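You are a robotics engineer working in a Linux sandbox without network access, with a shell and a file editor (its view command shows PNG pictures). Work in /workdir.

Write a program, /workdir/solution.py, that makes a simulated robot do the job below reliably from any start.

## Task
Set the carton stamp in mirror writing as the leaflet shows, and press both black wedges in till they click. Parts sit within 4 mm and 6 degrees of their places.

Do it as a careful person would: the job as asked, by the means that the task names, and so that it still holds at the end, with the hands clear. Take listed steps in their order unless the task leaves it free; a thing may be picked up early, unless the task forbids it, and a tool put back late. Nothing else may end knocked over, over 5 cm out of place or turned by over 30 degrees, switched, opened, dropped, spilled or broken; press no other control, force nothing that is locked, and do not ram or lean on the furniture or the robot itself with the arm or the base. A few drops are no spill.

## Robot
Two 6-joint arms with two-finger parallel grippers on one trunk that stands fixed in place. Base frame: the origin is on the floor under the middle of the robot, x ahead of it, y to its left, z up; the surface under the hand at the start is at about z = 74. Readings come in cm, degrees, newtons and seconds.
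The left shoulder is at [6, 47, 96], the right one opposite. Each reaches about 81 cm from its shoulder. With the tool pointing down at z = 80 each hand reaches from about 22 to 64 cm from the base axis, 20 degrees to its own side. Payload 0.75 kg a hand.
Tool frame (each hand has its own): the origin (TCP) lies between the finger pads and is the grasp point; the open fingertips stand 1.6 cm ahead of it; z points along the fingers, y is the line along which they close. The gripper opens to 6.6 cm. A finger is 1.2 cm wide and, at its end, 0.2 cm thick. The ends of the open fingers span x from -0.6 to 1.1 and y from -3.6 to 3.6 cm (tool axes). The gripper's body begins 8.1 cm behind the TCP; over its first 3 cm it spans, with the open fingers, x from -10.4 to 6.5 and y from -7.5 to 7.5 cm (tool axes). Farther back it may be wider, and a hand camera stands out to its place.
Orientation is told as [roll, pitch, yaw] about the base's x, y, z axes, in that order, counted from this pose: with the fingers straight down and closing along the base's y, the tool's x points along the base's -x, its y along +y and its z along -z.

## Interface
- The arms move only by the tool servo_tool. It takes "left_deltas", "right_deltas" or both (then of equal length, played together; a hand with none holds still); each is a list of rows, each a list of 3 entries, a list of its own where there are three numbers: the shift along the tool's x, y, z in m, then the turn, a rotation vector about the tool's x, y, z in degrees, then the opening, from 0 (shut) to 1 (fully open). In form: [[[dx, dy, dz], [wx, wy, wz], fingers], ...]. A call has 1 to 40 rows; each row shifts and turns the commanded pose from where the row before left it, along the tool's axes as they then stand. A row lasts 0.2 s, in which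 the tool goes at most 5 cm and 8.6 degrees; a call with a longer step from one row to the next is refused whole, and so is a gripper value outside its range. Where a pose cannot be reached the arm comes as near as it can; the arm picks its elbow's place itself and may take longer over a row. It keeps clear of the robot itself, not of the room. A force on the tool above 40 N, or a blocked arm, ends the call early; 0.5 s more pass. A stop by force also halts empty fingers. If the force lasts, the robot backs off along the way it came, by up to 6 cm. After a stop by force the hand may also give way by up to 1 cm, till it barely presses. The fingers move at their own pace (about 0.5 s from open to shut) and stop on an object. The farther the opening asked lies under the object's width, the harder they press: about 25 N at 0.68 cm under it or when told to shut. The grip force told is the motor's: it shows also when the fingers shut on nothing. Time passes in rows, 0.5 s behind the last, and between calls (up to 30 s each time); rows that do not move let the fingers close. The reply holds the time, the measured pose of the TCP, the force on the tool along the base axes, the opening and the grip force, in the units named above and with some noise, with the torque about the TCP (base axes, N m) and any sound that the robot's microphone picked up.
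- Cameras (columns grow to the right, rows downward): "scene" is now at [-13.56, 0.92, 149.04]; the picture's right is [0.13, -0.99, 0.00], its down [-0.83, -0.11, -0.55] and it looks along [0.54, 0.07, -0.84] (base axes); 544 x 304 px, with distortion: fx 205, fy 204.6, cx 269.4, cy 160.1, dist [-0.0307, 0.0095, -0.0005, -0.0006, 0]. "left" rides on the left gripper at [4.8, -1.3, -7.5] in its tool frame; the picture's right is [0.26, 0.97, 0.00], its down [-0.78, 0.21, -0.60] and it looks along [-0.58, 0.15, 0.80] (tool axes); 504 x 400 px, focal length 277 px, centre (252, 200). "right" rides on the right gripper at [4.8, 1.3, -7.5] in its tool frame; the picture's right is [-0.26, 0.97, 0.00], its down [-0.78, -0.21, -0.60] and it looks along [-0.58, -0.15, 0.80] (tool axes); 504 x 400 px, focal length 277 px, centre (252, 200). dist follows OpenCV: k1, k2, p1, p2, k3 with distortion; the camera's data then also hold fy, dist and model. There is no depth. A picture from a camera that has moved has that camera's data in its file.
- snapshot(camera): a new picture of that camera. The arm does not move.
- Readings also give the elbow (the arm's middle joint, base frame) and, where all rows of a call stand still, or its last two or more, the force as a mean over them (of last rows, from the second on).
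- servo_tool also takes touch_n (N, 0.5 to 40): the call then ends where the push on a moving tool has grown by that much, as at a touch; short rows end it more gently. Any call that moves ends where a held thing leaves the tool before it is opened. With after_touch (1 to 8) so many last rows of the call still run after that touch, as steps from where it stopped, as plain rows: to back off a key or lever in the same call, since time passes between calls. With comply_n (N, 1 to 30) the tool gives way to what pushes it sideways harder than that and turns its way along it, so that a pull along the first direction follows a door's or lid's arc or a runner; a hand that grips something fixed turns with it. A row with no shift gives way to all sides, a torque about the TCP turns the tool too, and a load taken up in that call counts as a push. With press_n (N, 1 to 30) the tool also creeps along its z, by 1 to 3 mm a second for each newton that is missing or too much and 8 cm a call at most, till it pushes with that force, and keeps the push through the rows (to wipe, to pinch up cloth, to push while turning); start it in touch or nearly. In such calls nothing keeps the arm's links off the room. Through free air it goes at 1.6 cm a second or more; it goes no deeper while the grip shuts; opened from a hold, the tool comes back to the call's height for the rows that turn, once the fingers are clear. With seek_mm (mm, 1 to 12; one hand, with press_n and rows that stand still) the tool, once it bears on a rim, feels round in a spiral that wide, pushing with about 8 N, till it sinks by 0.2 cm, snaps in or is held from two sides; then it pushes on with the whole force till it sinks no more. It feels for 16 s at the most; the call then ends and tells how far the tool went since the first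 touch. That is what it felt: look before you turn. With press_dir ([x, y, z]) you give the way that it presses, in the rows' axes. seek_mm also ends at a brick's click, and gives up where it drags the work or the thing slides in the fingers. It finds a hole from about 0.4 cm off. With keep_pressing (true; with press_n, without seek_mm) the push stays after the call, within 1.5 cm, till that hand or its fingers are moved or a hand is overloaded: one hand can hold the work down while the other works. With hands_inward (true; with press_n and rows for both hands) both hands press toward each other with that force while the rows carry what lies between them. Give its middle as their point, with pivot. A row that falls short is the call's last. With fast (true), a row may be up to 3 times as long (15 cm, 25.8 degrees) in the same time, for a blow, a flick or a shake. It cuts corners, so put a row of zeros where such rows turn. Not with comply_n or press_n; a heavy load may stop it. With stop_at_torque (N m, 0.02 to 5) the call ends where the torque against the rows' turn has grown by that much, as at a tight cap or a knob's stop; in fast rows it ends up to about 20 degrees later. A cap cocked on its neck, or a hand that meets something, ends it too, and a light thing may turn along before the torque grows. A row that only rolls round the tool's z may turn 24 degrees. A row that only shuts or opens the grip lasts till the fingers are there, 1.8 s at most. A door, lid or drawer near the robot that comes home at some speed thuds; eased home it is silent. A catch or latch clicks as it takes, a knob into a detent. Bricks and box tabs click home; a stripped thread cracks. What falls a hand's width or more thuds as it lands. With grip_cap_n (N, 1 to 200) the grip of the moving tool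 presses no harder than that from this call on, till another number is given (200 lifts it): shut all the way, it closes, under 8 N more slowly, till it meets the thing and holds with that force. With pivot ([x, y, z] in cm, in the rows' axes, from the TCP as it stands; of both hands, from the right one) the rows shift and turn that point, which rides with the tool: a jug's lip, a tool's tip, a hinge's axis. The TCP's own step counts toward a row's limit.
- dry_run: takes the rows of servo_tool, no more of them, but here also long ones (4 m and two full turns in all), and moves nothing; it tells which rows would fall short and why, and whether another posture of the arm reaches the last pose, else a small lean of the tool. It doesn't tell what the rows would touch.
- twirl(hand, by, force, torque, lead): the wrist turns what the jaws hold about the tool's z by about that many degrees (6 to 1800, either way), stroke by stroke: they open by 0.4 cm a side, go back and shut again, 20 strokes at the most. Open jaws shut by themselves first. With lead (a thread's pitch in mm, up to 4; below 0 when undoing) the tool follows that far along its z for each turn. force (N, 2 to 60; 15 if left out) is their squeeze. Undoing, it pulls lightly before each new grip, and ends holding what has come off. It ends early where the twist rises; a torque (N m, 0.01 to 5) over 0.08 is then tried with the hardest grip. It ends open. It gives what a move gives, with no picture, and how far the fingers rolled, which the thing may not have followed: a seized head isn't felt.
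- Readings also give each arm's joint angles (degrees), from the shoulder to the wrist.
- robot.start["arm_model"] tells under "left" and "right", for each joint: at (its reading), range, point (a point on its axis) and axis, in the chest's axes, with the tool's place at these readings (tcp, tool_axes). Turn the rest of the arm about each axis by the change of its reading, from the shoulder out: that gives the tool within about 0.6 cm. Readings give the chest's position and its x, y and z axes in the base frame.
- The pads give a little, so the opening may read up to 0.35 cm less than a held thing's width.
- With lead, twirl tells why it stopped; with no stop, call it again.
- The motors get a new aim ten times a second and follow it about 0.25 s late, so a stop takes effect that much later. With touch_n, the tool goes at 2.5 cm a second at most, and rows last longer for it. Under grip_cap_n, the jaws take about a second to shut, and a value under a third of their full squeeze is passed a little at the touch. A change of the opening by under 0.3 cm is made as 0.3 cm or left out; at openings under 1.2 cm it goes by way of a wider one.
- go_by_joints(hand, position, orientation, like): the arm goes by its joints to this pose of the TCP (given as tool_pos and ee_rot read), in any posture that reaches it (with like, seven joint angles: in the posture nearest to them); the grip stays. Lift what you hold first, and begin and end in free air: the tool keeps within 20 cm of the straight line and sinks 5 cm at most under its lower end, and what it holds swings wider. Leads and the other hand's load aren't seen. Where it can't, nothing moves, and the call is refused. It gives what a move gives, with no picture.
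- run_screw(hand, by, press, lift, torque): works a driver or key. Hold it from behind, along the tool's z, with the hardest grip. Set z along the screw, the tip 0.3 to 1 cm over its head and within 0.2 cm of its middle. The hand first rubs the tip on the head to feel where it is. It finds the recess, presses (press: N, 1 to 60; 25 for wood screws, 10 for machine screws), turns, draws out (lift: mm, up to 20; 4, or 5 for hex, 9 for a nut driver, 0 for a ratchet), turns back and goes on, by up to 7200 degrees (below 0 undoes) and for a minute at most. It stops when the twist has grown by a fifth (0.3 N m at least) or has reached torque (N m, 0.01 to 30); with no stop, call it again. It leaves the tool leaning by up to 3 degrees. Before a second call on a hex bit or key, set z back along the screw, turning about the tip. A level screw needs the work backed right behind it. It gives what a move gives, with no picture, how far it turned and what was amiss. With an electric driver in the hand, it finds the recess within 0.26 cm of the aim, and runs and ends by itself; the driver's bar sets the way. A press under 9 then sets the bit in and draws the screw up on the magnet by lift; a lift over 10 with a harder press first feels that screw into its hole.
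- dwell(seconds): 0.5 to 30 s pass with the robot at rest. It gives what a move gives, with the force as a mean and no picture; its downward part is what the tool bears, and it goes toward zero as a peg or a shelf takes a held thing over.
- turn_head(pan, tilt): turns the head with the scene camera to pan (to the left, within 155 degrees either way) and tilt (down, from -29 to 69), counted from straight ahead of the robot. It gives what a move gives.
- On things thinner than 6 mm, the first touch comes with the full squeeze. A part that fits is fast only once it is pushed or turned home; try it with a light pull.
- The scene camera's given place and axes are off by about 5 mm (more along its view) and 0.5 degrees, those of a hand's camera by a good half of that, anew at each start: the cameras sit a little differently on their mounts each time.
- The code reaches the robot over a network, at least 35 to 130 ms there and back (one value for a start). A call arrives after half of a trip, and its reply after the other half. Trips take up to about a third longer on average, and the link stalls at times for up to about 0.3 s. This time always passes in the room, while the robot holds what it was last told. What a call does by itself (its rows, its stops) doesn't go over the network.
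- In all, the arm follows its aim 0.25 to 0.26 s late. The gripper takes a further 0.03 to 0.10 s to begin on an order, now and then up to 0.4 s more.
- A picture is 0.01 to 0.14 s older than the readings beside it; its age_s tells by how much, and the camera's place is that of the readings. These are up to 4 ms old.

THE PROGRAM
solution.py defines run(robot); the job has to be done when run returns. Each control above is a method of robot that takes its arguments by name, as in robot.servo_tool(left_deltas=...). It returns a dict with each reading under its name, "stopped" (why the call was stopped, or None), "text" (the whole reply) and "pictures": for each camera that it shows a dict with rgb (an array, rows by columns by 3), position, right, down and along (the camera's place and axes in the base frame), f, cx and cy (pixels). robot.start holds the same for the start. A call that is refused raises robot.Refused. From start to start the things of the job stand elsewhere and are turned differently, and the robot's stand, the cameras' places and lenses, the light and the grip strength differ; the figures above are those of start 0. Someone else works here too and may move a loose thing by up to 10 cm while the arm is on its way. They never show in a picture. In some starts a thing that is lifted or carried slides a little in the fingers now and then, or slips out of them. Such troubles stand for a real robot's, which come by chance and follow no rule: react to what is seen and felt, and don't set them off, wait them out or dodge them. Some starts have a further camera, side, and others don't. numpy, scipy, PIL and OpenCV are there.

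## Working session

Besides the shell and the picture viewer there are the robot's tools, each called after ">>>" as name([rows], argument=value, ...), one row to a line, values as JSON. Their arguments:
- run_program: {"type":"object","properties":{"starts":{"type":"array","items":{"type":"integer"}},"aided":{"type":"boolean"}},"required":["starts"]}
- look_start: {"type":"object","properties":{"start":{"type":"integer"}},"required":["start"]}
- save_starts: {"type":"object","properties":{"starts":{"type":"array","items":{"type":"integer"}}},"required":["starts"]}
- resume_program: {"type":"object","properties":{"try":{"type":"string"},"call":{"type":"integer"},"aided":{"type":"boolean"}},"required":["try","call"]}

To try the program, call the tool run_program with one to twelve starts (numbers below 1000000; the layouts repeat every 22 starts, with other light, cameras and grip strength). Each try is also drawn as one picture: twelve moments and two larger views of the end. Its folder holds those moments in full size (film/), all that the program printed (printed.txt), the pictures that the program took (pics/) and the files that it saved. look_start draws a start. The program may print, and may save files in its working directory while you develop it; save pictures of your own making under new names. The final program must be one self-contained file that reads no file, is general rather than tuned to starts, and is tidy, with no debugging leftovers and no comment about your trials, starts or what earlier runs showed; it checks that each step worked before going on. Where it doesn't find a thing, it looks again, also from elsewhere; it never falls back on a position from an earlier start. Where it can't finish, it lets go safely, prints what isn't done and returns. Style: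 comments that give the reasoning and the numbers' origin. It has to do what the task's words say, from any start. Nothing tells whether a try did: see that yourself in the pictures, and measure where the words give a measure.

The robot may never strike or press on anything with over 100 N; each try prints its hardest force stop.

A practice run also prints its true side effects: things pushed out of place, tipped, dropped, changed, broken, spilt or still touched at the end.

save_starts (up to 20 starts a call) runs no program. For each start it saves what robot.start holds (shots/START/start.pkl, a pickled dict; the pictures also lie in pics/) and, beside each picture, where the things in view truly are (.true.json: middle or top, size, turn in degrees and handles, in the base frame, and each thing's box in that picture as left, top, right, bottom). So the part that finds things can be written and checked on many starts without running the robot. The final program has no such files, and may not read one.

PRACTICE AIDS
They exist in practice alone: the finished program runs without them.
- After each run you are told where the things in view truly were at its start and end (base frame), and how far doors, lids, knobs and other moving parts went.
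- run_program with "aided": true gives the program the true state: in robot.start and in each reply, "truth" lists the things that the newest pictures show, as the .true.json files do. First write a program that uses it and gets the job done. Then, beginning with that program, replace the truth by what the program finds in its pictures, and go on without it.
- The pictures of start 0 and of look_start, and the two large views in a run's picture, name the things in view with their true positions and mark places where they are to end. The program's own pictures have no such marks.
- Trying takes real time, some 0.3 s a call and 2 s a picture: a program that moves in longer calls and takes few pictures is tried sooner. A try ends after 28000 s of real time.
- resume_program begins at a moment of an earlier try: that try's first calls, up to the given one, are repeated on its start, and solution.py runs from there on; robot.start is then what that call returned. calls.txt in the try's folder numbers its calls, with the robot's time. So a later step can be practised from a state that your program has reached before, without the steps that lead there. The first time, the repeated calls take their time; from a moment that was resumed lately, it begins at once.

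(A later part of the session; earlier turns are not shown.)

```bash
cd /workdir; ls; cat lib0.py; cat dev.py; cat fit0.py
```

```text
dev.py
fit0.py
glyphs.pkl
hy.py
l4.pkl
lib0.py
mont.py
pics
runs
shots
solution.py
start0
t1.py
t2.py
t3.py
up.py
v
import numpy as np, cv2, pickle, time, json
from scipy.spatial.transform import Rotation as Rot
R0=np.diag([-1.,1,-1])
def rpy2R(a): return Rot.from_euler('xyz',a,degrees=True).as_matrix()@R0
def R2rpy(R): return Rot.from_matrix(R@R0).as_euler('xyz',degrees=True)
def rot(ax,d):
    c,s=np.cos(np.radians(d)),np.sin(np.radians(d))
    return np.array({'x':[[1,0,0],[0,c,-s],[0,s,c]],'y':[[c,0,s],[0,1,0],[-s,0,c]],'z':[[c,-s,0],[s,c,0],[0,0,1]]}[ax])
def pose(r,h): return np.array(r[h+'_tool_pos'],float), rpy2R(r[h+'_ee_rot'])
SG={'left':-1,'right':1}
L1,L2,L3,OFF=30.594,30.0,19.974,11.31
def shoulder(h): return np.array([6,-47*SG[h],96.])
def fk(h,q):
    s=SG[h]; A=rot('z',s*q[0]); e=shoulder(h)+A@rot('y',q[1]+OFF)[:,2]*L1
    B=A@rot('y',q[1]+q[2]); w=e+B[:,2]*L2
    R=B@rot('z',s*q[3])@rot('y',q[4])@rot('z',s*q[5])
    return w+R[:,2]*L3,R
def ik(h,p,R):
    s=SG[h]; w=p-R[:,2]*L3-shoulder(h); d=np.linalg.norm(w)
    if d>L1+L2-0.05: return None
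    az=np.degrees(np.arctan2(w[1],w[0]))
    bend=np.degrees(np.arccos((d*d-L1*L1-L2*L2)/(2*L1*L2)))
    up=np.degrees(np.arccos(w[2]/d)-np.arccos((d*d+L1*L1-L2*L2)/(2*L1*d)))
    W=(rot('z',az)@rot('y',up+bend)).T@R
    return np.array([s*az,up-OFF,bend+OFF,s*np.degrees(np.arctan2(W[1,2],W[0,2])),np.degrees(np.arccos(W[2,2])),s*np.degrees(np.arctan2(W[2,1],-W[2,0]))])
def okq(q,m=1.5): return q is not None and q[1]<70-m and q[2]>18 and abs(q[3])<170 and q[4]<126-m and abs(q[5])<175-m
def lean_R(az,t,roll=0):
    "camera on top; tool points toward azimuth az, leaning t from vertical"
    return rot('z',az)@rot('x',roll)@rot('y',-t)@rot('z',180)@R0
def joints(r,h): return np.delete(np.array(r[h+'_joint angles'],float),2)
class Bot:
    def __init__(s,robot):
        s.robot=robot; s.r=robot.start; s.cmd={h:pose(s.r,h) for h in SG}; s.g={h:1.0 for h in SG}; s.log=[]
    def rows(s,h,poses,g):
        p,R=s.cmd[h]; rows=[]
        for p1,R1 in poses:
            rows.append([list(map(float,R.T@(p1-p)/100)),list(map(float,Rot.from_matrix(R.T@R1).as_rotvec(degrees=True))),float(g)]); p,R=p1,R1
        return rows
    def go(s,h,p,R,g=None,step=4.0,still=0,quiet=False,**k):
        if g is not None: s.g[h]=g
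        p=np.array(p,float); qa=ik(h,*s.cmd[h]); qb=ik(h,p,R)
        if not okq(qb): print('UNREACHABLE',p,R2rpy(R),qb); return False
        pa=s.cmd[h][0]
        n=1
        while True:
            ps=[s.cmd[h]]
            for i in range(1,n+1):
                pp,RR=fk(h,qa+(qb-qa)*i/n); pl=pa+(p-pa)*i/n
                ps.append((pl if okq(ik(h,pl,RR),0.5) else pp,RR))
            if all(np.linalg.norm(a[0]-b[0])<=step and Rot.from_matrix(a[1].T@b[1]).magnitude()<np.radians(8) for a,b in zip(ps,ps[1:])): break
            n+=1
        ps=ps[1:]+[ps[-1]]*still
        for i in range(0,len(ps),40):
            c=ps[i:i+40]
            s.r=s.robot.servo_tool(**{h+'_deltas':s.rows(h,c,s.g[h])},**k); s.cmd[h]=c[-1]
        m=pose(s.r,h)
        if not quiet: print('go',h,p.round(2),'err',(m[0]-p).round(2),Rot.from_matrix(m[1]@R.T).as_rotvec(degrees=True).round(1),'dq',(joints(s.r,h)-qb).round(2),'F',s.r[h+'_wrist_force'],'gap',s.r[h+'_finger_gap'],s.r['stopped'],s.r['t'])
        return True
    def snap(s,c,tag=''):
        r=s.robot.snapshot(camera=c)
        s.log.append(dict(cam=c,tag=tag,pic=r['pictures'][c],r={k:v for k,v in s.r.items() if k not in('pictures','text','arm_model')},truth=r.get('truth'),cmd=dict(s.cmd),keys=list(r)))
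        return r
    def save(s,name='log.pkl'): pickle.dump(s.log,open(name,'wb'))
exec(open('/workdir/lib0.py').read())
np.set_printoptions(precision=2,suppress=True,linewidth=160)
def camof(p):
    return np.array(p['position'],float), Rot.from_matrix(np.stack([p['right'],p['down'],p['along']],1)).as_matrix()
def proj(c,P,f=277.4):
    Q=(P-c[0])@c[1]; return Q[...,:2]/Q[...,2:]*f+[251.5,199.5]
def ortho(rgb,c,x0,x1,y0,y1,z,res):
    X,Y=np.meshgrid(np.arange(x1,x0,-res),np.arange(y1,y0,-res),indexing='ij')
    uv=proj(c,np.stack([X,Y,np.full_like(X,z)],-1)).astype('f4')
    return cv2.remap(rgb,uv[...,0],uv[...,1],cv2.INTER_CUBIC)
def save(n,rgb): cv2.imwrite('/workdir/v/'+n+'.png',np.ascontiguousarray(rgb[...,::-1]))
exec(open('/workdir/dev.py').read())
from scipy.optimize import least_squares
from scipy.ndimage import map_coordinates
class V:
    def __init__(s,p):
        s.rgb=p['rgb'].astype('f4'); s.c=camof(p)
        g=cv2.GaussianBlur(s.rgb,(0,0),0.8)+4
        s.F={'warm':np.log(g[...,0]/g[...,1]),'yel':np.log(g[...,1]/g[...,2])*0.5,'dark':-np.log(g.sum(2))*.4,'bright':np.log(g.sum(2))*.4}
        s.lum=g.max(2)
def samp(im,uv): return cv2.remap(im,uv[...,0].astype('f4'),uv[...,1].astype('f4'),cv2.INTER_LINEAR)
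def measure(v,c,P,T,N,feat,L,thr=0.12):
    "P points, T tangents, N outward dirs. returns ok, uv, n"
    u=proj(c,P); t=proj(c,P+T*.01)-u; t/=np.linalg.norm(t,axis=1,keepdims=True); n=t[:,::-1]*[1,-1]
    n*=np.sign(((proj(c,P+N*.01)-u)*n).sum(1))[:,None]
    s=np.arange(-L-2,L+2.01,.5); pr=samp(v.F[feat],u[:,None]+n[:,None]*s[None,:,None])
    d=pr[:,:-8]-pr[:,8:]; s=s[4:-4]
    k=np.argmax(d*(1-.4*(s/L)**2),1); st=d[np.arange(len(k)),k]; s0=s[k]
    for _ in range(2):
        w=np.arange(-3,3.01,.5); col=samp(v.rgb,u[:,None]+n[:,None]*(s0[:,None]+w)[...,None])
        a=col[:,:2].mean(1);b=col[:,-2:].mean(1); tt=((col-b[:,None])*(a-b)[:,None]).sum(2)/(((a-b)**2).sum(1)[:,None]+1e-6)
        s0=s0+np.clip((np.clip(tt[:,2:-2],-.2,1.2).mean(1)-.5)*4.5,-1.5,1.5)
    q=u+n*s0[:,None]
    ok=(st>thr)&(q[:,0]>4)&(q[:,0]<499)&(q[:,1]>4)&(q[:,1]<395)&(((P-c[0])@c[1])[:,2]>1)
    if feat!='dark': ok&=(a.max(1)>42)&(b.max(1)>42)
    return ok,q,n
def seg(a,b,out,step=.25,m=.12):
    a=np.array(a,float);b=np.array(b,float);l=np.linalg.norm(b-a);n=max(1,int((l-2*m)/step)+1);t=(b-a)/l
    return a+t*np.linspace(m,l-m,n)[:,None],np.tile(t,(n,1)),np.tile(np.array(out,float),(n,1))
def cat(l): return [np.concatenate(x) for x in zip(*l)]
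def box_sil(lo,hi,eye,step=.25):
    lo=np.array(lo,float);hi=np.array(hi,float);E=[];B=[lo,hi];I=np.eye(3)
    vis=lambda ax,s:(eye[ax]>hi[ax]) if s else (eye[ax]<lo[ax])
    for ax in range(3):
        i,j=(ax+1)%3,(ax+2)%3
        for si in(0,1):
            for sj in(0,1):
                if vis(i,si)!=vis(j,sj):
                    a=lo.copy();a[i]=B[si][i];a[j]=B[sj][j];b=a.copy();b[ax]=hi[ax]
                    E.append(seg(a,b,I[i]*(2*si-1)+I[j]*(2*sj-1),step))
    return cat(E)
def rect(x0,x1,y0,y1,z,step=.25):
    return cat([seg((x0,y0,z),(x1,y0,z),(0,-1,0),step),seg((x0,y1,z),(x1,y1,z),(0,1,0),step),seg((x0,y0,z),(x0,y1,z),(-1,0,0),step),seg((x1,y0,z),(x1,y1,z),(1,0,0),step)])
def upd(c,x): return (c[0]+x[:3],Rot.from_rotvec(x[3:6]).as_matrix()@c[1])
def fitcam(v,c,edges,Ls=(25,12,6,3,3),prior=.02):
    for L in Ls:
        Ps=[];Q=[];Nn=[]
        for (P,T,N),feat in edges(c):
            ok,q,n=measure(v,c,P,T,N,feat,L); Ps.append(P[ok]);Q.append(q[ok]);Nn.append(n[ok])
        Ps,Q,Nn=map(np.concatenate,(Ps,Q,Nn))
        r=least_squares(lambda x:np.r_[((proj(upd(c,x),Ps)-Q)*Nn).sum(1),x[:3]*prior*L,x[3:]*prior*20*L],np.zeros(6),loss='cauchy',f_scale=L/6)
        c=upd(c,r.x)
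    return c,r.fun[:-6],Ps,Q,Nn
def blockR(yaw): return rot('z',yaw)
def block_edges(t,c,H=2.2):
    R=blockR(t['yaw']);o=np.array([*t['centre'][:2],74]);w=t['size'][0]
    P,T,N=box_sil((-w/2,-2,0),(w/2,2,H),R.T@(c[0]-o))
    return (P@R.T+o,T@R.T,N@R.T),'warm'
```

```bash
cd /workdir; cat t1.py; cat t2.py; cat t3.py; cat up.py; cat mont.py; ls runs runs/*
```

```text
exec(open('/workdir/fit0.py').read())
L=pickle.load(open('runs/004_start0/log.pkl','rb'))
T0={tuple(t['centre']):t for l in L for t in l['truth'] if 'block' in t['name']}
best={}
for i,l in enumerate(L):
    v=V(l['pic'])
    def edges(c):
        E=[block_edges(t,c) for t in T0.values() if ((np.array(t['centre'])-c[0])@c[1])[2]>3 and np.abs(proj(c,np.array(t['centre']))-[252,200]).max()<260]
        P,T,N=box_sil((47.1,-6.6,74),(60.9,16.6,76.4),c[0],.5); E.append(((P,T,N),'warm'))
        for x in(57.25,50.75): E.append((rect(x-1.4,x+1.4,13.2,14.6,75.22),'yel'))
        return E
    c=v.c
    if l['cam']=='right':
        tp,tR=pose(l['r'],'right'); D=Rot.from_rotvec(tR@[1.8,0.3,3.7],degrees=True).as_matrix(); c=(tp+D@(c[0]-tp)+[.5,-.1,0],D@c[1])
    c,res,*_=fitcam(v,c,edges,prior=.15); l['true']=c
    tp,tR=pose(l['r'],l['cam'])
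    dR=c[1]@v.c[1].T
    if i>18: print(i,l['cam'][0],l['tag'][:9].ljust(9),'n',len(res),'med %.2f'%np.median(abs(res)),'dcam',c[0]-v.c[0],'dtcp',c[0]+dR@(tp-v.c[0])-tp,'rot',Rot.from_matrix(dR).as_rotvec(degrees=True).round(1),'intool',(tR.T@Rot.from_matrix(dR).as_rotvec(degrees=True)).round(1))
    for k,t in T0.items():
        o=np.array([*t['centre'][:2],76.5]);u=proj(c,o);d=np.linalg.norm(o-c[0])
        if ((o-c[0])@c[1])[2]<3 or not(45<u[0]<460 and 45<u[1]<355): continue
        c2,res,*_=fitcam(v,c,lambda c:[block_edges(t,c)],(4,3,3),prior=.5)
        if len(res)<0.85*len(block_edges(t,c2)[0][0]): continue
        R=blockR(t['yaw']); cl=(R.T@(c2[0]-o),R.T@c2[1])
        X,Y=np.meshgrid(np.arange(-1.8,1.8,.0125)+.00625,-np.arange(-2.2,2.2,.0125)-.00625)
        im=cv2.remap(l['pic']['rgb'],*proj(cl,np.stack([X,Y,0*X],-1)).astype('f4').transpose(2,0,1),cv2.INTER_CUBIC)
        best.setdefault(t['name'],[]).append((d*(d/cl[0][2])**2,im,i))
pickle.dump(L,open('l4.pkl','wb'))
ims=[]
for n,b in sorted(best.items()):
    b.sort(key=lambda x:x[0]); im=b[0][1].copy()
    for x in np.arange(-1.5,1.6,.5): im[::4,int((x+1.8)/.0125)]=255 if x else (0,0,255)
    for y in np.arange(-2,2.1,.5): im[int((y+2.2)/.0125),::4]=255 if y else (0,0,255)
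    ims.append(im)
ims+=[ims[0]*0]*(12-len(ims))
pickle.dump(best,open('glyphs.pkl','wb'))
save('a',np.vstack([np.hstack(ims[i*4:i*4+4]) for i in range(3)]))
exec(open('/workdir/fit0.py').read())
D=[]
for s in range(20):
    S=pickle.load(open(f'shots/{s}/start.pkl','rb'))
    for h in SG: D.append((f'{s}{h[0]}',h,S['pictures'][h],S))
L=pickle.load(open('runs/005_start0/log.pkl','rb'))
D+=[('0l','left',l['pic'],l['r']) for l in L if l['tag'] in('g.4','open')]
def rel(p,r,h):
    c=camof(p);tp,tR=pose(r,h); return tR.T@(c[0]-tp),tR.T@c[1]
for h in SG:
    a=[rel(p,r,hh) for k,hh,p,r in D if hh==h]; print(h,np.mean([x[0] for x in a],0).round(3),Rot.from_matrix([x[1] for x in a]).mean().as_matrix().round(4).tolist())
M={h:(np.array([4.82,1.28*SG[h],-7.535]),Rot.from_matrix([rel(p,r,hh)[1] for k,hh,p,r in D if hh==h]).mean().as_matrix()) for h in SG}
def fedges(x,g):
    xa,xb,ta,sa,oa,sb,ob=x;E=[]
    for sg in(-1,1):
        m=np.array([1,sg,1.])
        A=np.array([xa,g/2+ta,1.6]);B=np.array([xb,g/2,1.6]);A0=np.array([xa,g/2,1.6])
        def sg_(a,b,o,n): t=(b-a)/np.linalg.norm(b-a); return (a+(b-a)*np.linspace(.12,.9,n)[:,None])*m,np.tile(t*m,(n,1)),np.tile(np.array(o)*m,(n,1))
        E+=[sg_(A,A+2.5*np.array([sa,oa,-1]),(1,1,1),10),sg_(A0,B,(0,-1,1),6),sg_(B,B+3.5*np.array([-sb,ob,-1]),(-1,-1,0),12)]
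    return cat(E)
x=np.array([.55,-.55,.15,.33,.5,.33,.09]); keys=sorted({d[0] for d in D}); off={k:np.zeros(3) for k in keys}
Vs=[V(d[2]) for d in D]
for Lr in(20,12,6,3,3):
    ms=[]
    for v,(k,h,p,r) in zip(Vs,D):
        g=r[h+'_finger_gap']; c=(M[h][0]+off[k],M[h][1]); ok,q,n=measure(v,c,*fedges(x,g),'dark',Lr,.1); ms.append((k,h,g,ok,q,n))
    def f(z,split=False):
        o={k:z[7+3*i:10+3*i] for i,k in enumerate(keys)}; E={g:fedges(z[:7],g)[0] for g in {m[2] for m in ms}}
        R=[((proj((M[h][0]+o[k],M[h][1]),E[g])-q)*n).sum(1)[ok] for k,h,g,ok,q,n in ms]
        if split: return R
        return np.r_[np.concatenate(R),z[7:]*.5,z[7:].reshape(-1,3).mean(0)*30,(z[3]-.33)*10,(z[5]-.33)*10]
    r=least_squares(f,np.r_[x,np.concatenate([off[k] for k in keys])],loss='soft_l1',f_scale=Lr/6,max_nfev=12)
    x=r.x[:7];off={k:r.x[7+3*i:10+3*i] for i,k in enumerate(keys)}
print('x',x.round(3)); O=np.array(list(off.values())); print(O.mean(0),O.std(0),np.linalg.norm(O,axis=1).round(2))
R=f(r.x,True); print(np.array([np.median(abs(a)) for a in R]),[len(a) for a in R]); print(off['0l'],off['0r'])
exec(open('/workdir/fit0.py').read())
L=pickle.load(open('l4.pkl','rb'))[:10]
def model(x,c):
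    px,pw,py0,py1,pz,bx,by0,by1,bz,H=x
    E=[(box_sil((47.1,-6.6,74),(60.9,16.6,74+H),c[0],.4),'warm')]
    for s in(-1,1): E.append(([a for a in cat([rect(54+s*px-pw,54+s*px+pw,5+py0,5+py1,74+pz,.01)])],'yel'))
    return E
def fixed(x0,x1,y0,y1,z,n):
    t=np.linspace(.1,.9,n)[:,None];C=np.array([(x0,y0,z),(x1,y0,z),(x1,y1,z),(x0,y1,z)]);N=[(0,-1,0),(1,0,0),(0,1,0),(-1,0,0)]
    return cat([(C[i]+(C[(i+1)%4]-C[i])*t,np.tile((C[(i+1)%4]-C[i])/np.linalg.norm(C[(i+1)%4]-C[i]),(n,1)),np.tile(np.array(N[i],float),(n,1))) for i in range(4)])
def model(x,c0):
    px,pw,py0,py1,pz,bx,by0,by1,bz=x
    return [(box_sil((47.1,-6.6,74),(60.9,16.6,76.4),c0[0],.4),'warm')]+[(fixed(54+s*px-pw,54+s*px+pw,5+py0,5+py1,74+pz,6),'yel') for s in(-1,1)]+[(fixed(54-bx,54+bx,5+by0,5+by1,74+bz,10),'yel')]
x=np.array([3.25,1.4,8.2,9.6,1.22,5.5,-11.4,-10.2,2.45]); cs=[l['true'] for l in L];Vs=[V(l['pic']) for l in L]
for Lr in(4,3,3):
    ms=[[measure(v,c,*e,ft,Lr) for e,ft in model(x,l['true'])] for v,c,l in zip(Vs,cs,L)]
    def f(z):
        R=[]
        for i,(c,m,l) in enumerate(zip(cs,ms,L)):
            cc=upd(c,z[9+6*i:15+6*i])
            R+=[((proj(cc,e[0])-q)*n).sum(1)[ok] for (e,ft),(ok,q,n) in zip(model(z[:9],l['true']),m)]+[z[9+6*i:15+6*i]*[3,3,3,60,60,60]]
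        return np.concatenate(R)
    r=least_squares(f,np.r_[x,np.zeros(60)],loss='cauchy',f_scale=.5,max_nfev=10);x=r.x[:9];cs=[upd(c,r.x[9+6*i:15+6*i]) for i,c in enumerate(cs)]
print(x.round(3),np.median(abs(r.fun)))
# brightness profiles across the rim, back-projected on the top plane
import sys
for i in(1,2,3,4,5,6,7,8):
    c=cs[i];v=Vs[i];xs=np.arange(47,61,.02);best=None
    for y0 in np.arange(-4,13,1.):
        X,Y=np.meshgrid(xs,y0+np.linspace(0,1,8));uv=proj(c,np.stack([X,Y,0*X+76.4],-1));pr=samp(v.rgb,uv).mean((0,2));sc=((pr>38)&(uv[0,:,1]>0)&(uv[0,:,1]<399)&(uv[0,:,0]>0)&(uv[0,:,0]<503)).mean()
        if best is None or sc>best[0]: best=(sc,pr)
    d=np.gradient(cv2.GaussianBlur(best[1][None],(0,0),1.2)[0]);pk=[k for k in range(2,len(d)-2) if abs(d[k])>.9 and abs(d[k])==abs(d[max(0,k-3):k+4]).max()]
    print(i,'cam',(c[0]-[54,5,76.4]).round(1),' '.join('%.2f(%+.0f)'%(xs[k]-54,d[k]*5) for k in pk if min(abs(abs(xs[k]-54)-a) for a in(1.2,5.3))<.7))
import sys, cv2
# up.py in out scale [x0 y0 x1 y1] [rot180]
a=sys.argv
im=cv2.imread(a[1]); s=float(a[3])
if len(a)>=8: im=im[int(a[5]):int(a[7]),int(a[4]):int(a[6])]
if a[-1]=='r': im=im[::-1,::-1]
cv2.imwrite(a[2],cv2.resize(im,None,fx=s,fy=s,interpolation=cv2.INTER_CUBIC))
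import sys, cv2, numpy as np
# mont.py out scale cols [r] files...
a=sys.argv; out=a[1]; s=float(a[2]); c=int(a[3]); f=a[4:]
rot=f[0]=='r'
if rot: f=f[1:]
ims=[]
for x in f:
    im=cv2.imread(x)
    if rot and 'scene' not in x: im=im[::-1,::-1]
    im=cv2.resize(im,None,fx=s,fy=s,interpolation=cv2.INTER_CUBIC if s>1 else cv2.INTER_AREA)
    cv2.putText(im,x.split('/')[-1][:-4],(3,14),0,0.5,(0,255,255),1)
    ims.append(im)
H=max(i.shape[0] for i in ims);W=max(i.shape[1] for i in ims)
M=np.zeros((H*((len(ims)+c-1)//c),W*c,3),np.uint8)
for k,i in enumerate(ims): M[k//c*H:k//c*H+i.shape[0],k%c*W:k%c*W+i.shape[1]]=i
cv2.imwrite(out,M)
runs:
002_start1
003_start0
004_start0
005_start0
006_start7

runs/002_start1:
pics

runs/003_start0:
calls.txt
film
film.png
pics
printed.txt
solution.py

runs/004_start0:
calls.txt
film
film.png
log.pkl
pics
printed.txt
solution.py

runs/005_start0:
calls.txt
film
film.png
hy.pkl
log.pkl
pics
printed.txt
solution.py

runs/006_start7:
calls.txt
film
film.png
hy.pkl
pics
printed.txt
solution.py
```

```bash
cd /workdir; ls start0/pics shots/3 shots/3/pics runs/003_start0/pics; python3 up.py start0/pics/000_scene.png v/a.png 2.5; cat shots/3/pics/000_scene.true.json | head -c 1500
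```

```text
runs/003_start0/pics:
000_left.json
000_left.png
000_right.json
000_right.png
000_scene.json
000_scene.png
003_left.json
003_left.png
005_left.json
005_left.png
008_left.json
008_left.png
010_left.json
010_left.png
012_left.json
012_left.png
014_left.json
014_left.png
017_left.json
017_left.png
019_scene.json
019_scene.png
021_right.json
021_right.png
023_right.json
023_right.png
026_right.json
026_right.png

shots/3:
pics
start.pkl

shots/3/pics:
000_left.json
000_left.png
000_left.true.json
000_right.json
000_right.png
000_right.true.json
000_scene.json
000_scene.png
000_scene.true.json
000_side.json
000_side.png
000_side.true.json

start0/pics:
000_left.json
000_left.png
000_right.json
000_right.png
000_scene.json
000_scene.png
{"time_s": 0.0, "things": [{"name": "letter f block", "centre": [26.3, 12.0, 75.2], "size": [2.4, 4.0, 2.5], "yaw": 112.0, "tilt": 0, "foot_top_z": [74.0, 76.5]}, {"name": "letter r block", "centre": [55.2, 33.5, 75.2], "size": [2.8, 4.0, 2.5], "yaw": 106.0, "tilt": 0, "foot_top_z": [74.0, 76.5], "box": [216, 169, 221, 174]}, {"name": "letter a block", "centre": [48.5, -22.5, 75.2], "size": [3.2, 4.0, 2.5], "yaw": -81.0, "tilt": 0, "foot_top_z": [74.0, 76.5], "box": [292, 174, 297, 180]}, {"name": "letter g block", "centre": [41.4, -34.9, 75.2], "size": [3.0, 4.0, 2.5], "yaw": 16.0, "tilt": 0, "foot_top_z": [74.0, 76.5], "box": [308, 180, 315, 185]}, {"name": "letter i block", "centre": [59.7, 19.3, 75.2], "size": [1.4, 4.0, 2.5], "yaw": 101.0, "tilt": 0, "foot_top_z": [74.0, 76.5]}, {"name": "letter l block", "centre": [37.0, -9.6, 75.2], "size": [2.2, 4.0, 2.5], "yaw": 96.0, "tilt": 0, "foot_top_z": [74.0, 76.5]}, {"name": "letter e block", "centre": [37.2, -1.9, 75.2], "size": [2.6, 4.0, 2.5], "yaw": 119.0, "tilt": 0, "foot_top_z":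 [74.0, 76.5], "box": [263, 181, 268, 187]}, {"name": "arrow block", "centre": [35.3, 21.4, 75.2], "size": [1.8, 4.0, 2.5], "yaw": -9.0, "tilt": 0, "foot_top_z": [74.0, 76.5], "box": [229, 183, 235, 187]}, {"name": "letter g block", "centre": [54.3, 14.4, 75.2], "size": [3.0, 4.0, 2.5], "yaw": -63.0, "tilt": 0, "foot_top_z": [74.0, 76.5], "box": [241, 169, 247, 175]}, {"name": "letter l block", "centre": [36.4, 10.6, 75.2], "size": [2.2, 4.0, 2.5
```

View /workdir/v/a.png

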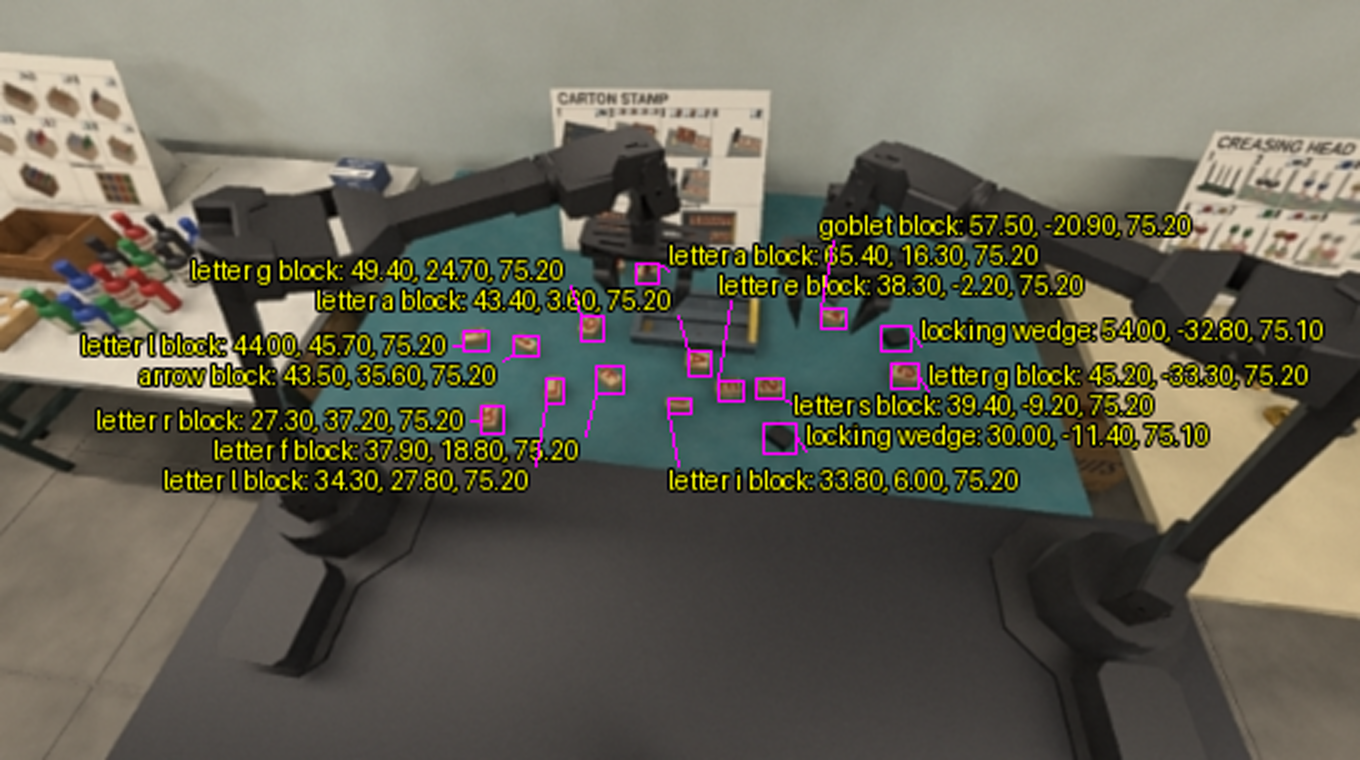

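View /workdir/runs/003_start0/film.png

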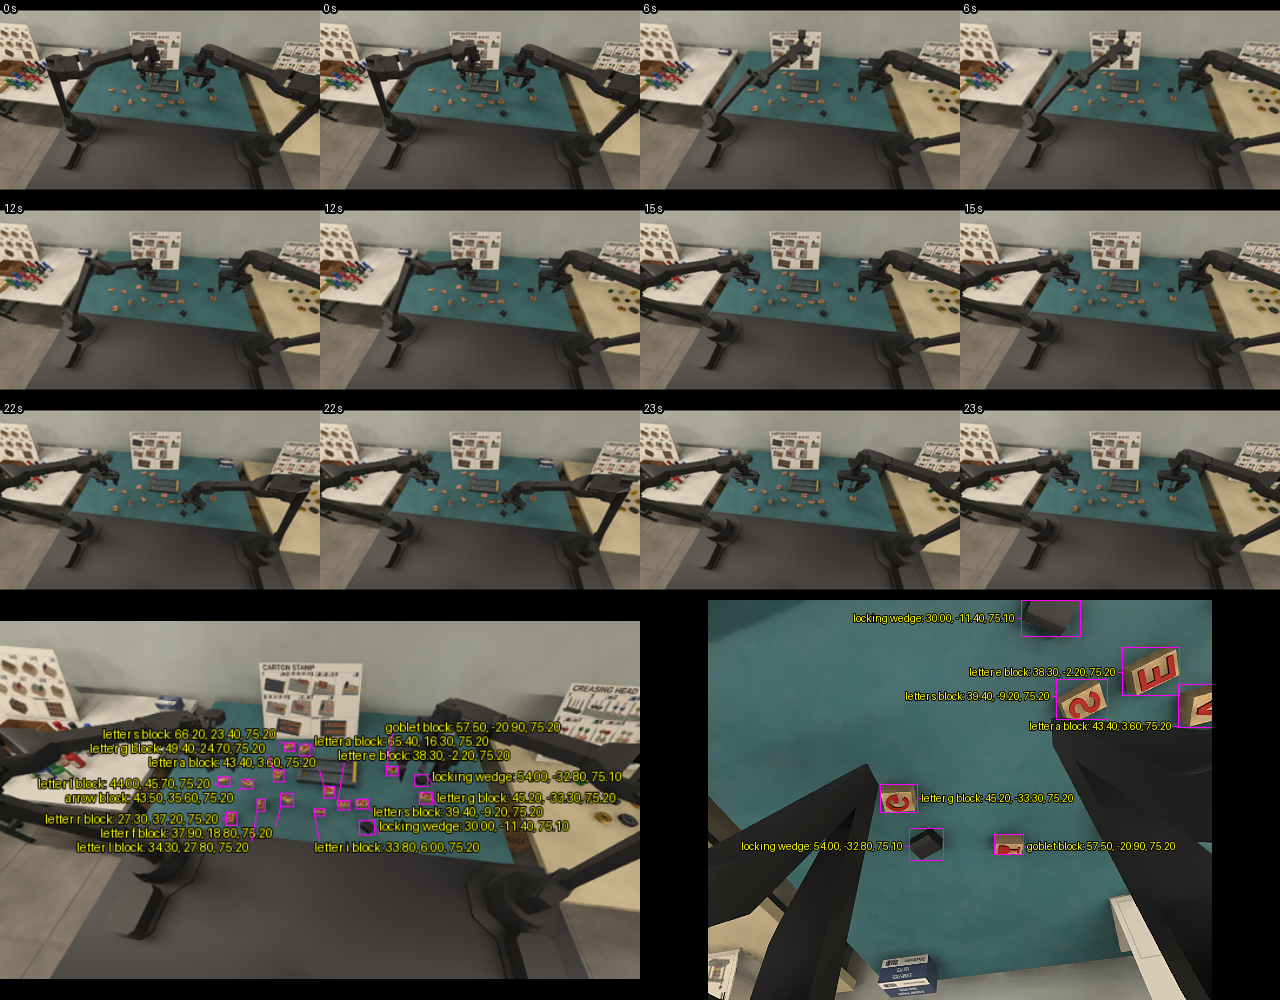

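```bash
cd /workdir; P=runs/003_start0/pics; python3 mont.py v/a.png 1.3 2 r $P/005_left.png $P/008_left.png $P/014_left.png $P/026_right.png; python3 mont.py v/b.png 0.8 3 runs/005_start0/pics/0[0-9][1-9]*left.png; ls runs/005_start0/pics runs/004_start0/pics | grep png | tr '\n' ' '
```

```text
000_left.png 000_right.png 000_scene.png 005_left.png 007_left.png 009_left.png 011_left.png 014_left.png 016_left.png 018_left.png 021_left.png 023_left.png 026_left.png 028_left.png 030_left.png 033_left.png 035_left.png 037_left.png 040_left.png 042_left.png 044_left.png 047_left.png 049_left.png 055_right.png 057_right.png 059_right.png 062_right.png 064_right.png 066_right.png 000_left.png 000_right.png 000_scene.png 004_right.png 005_left.png 007_right.png 009_right.png 010_left.png 013_right.png 014_left.png 018_right.png 020_right.png 022_right.png 025_left.png 027_left.png 030_left.png 039_left.png 046_left.png 055_left.png 060_left.png 
```

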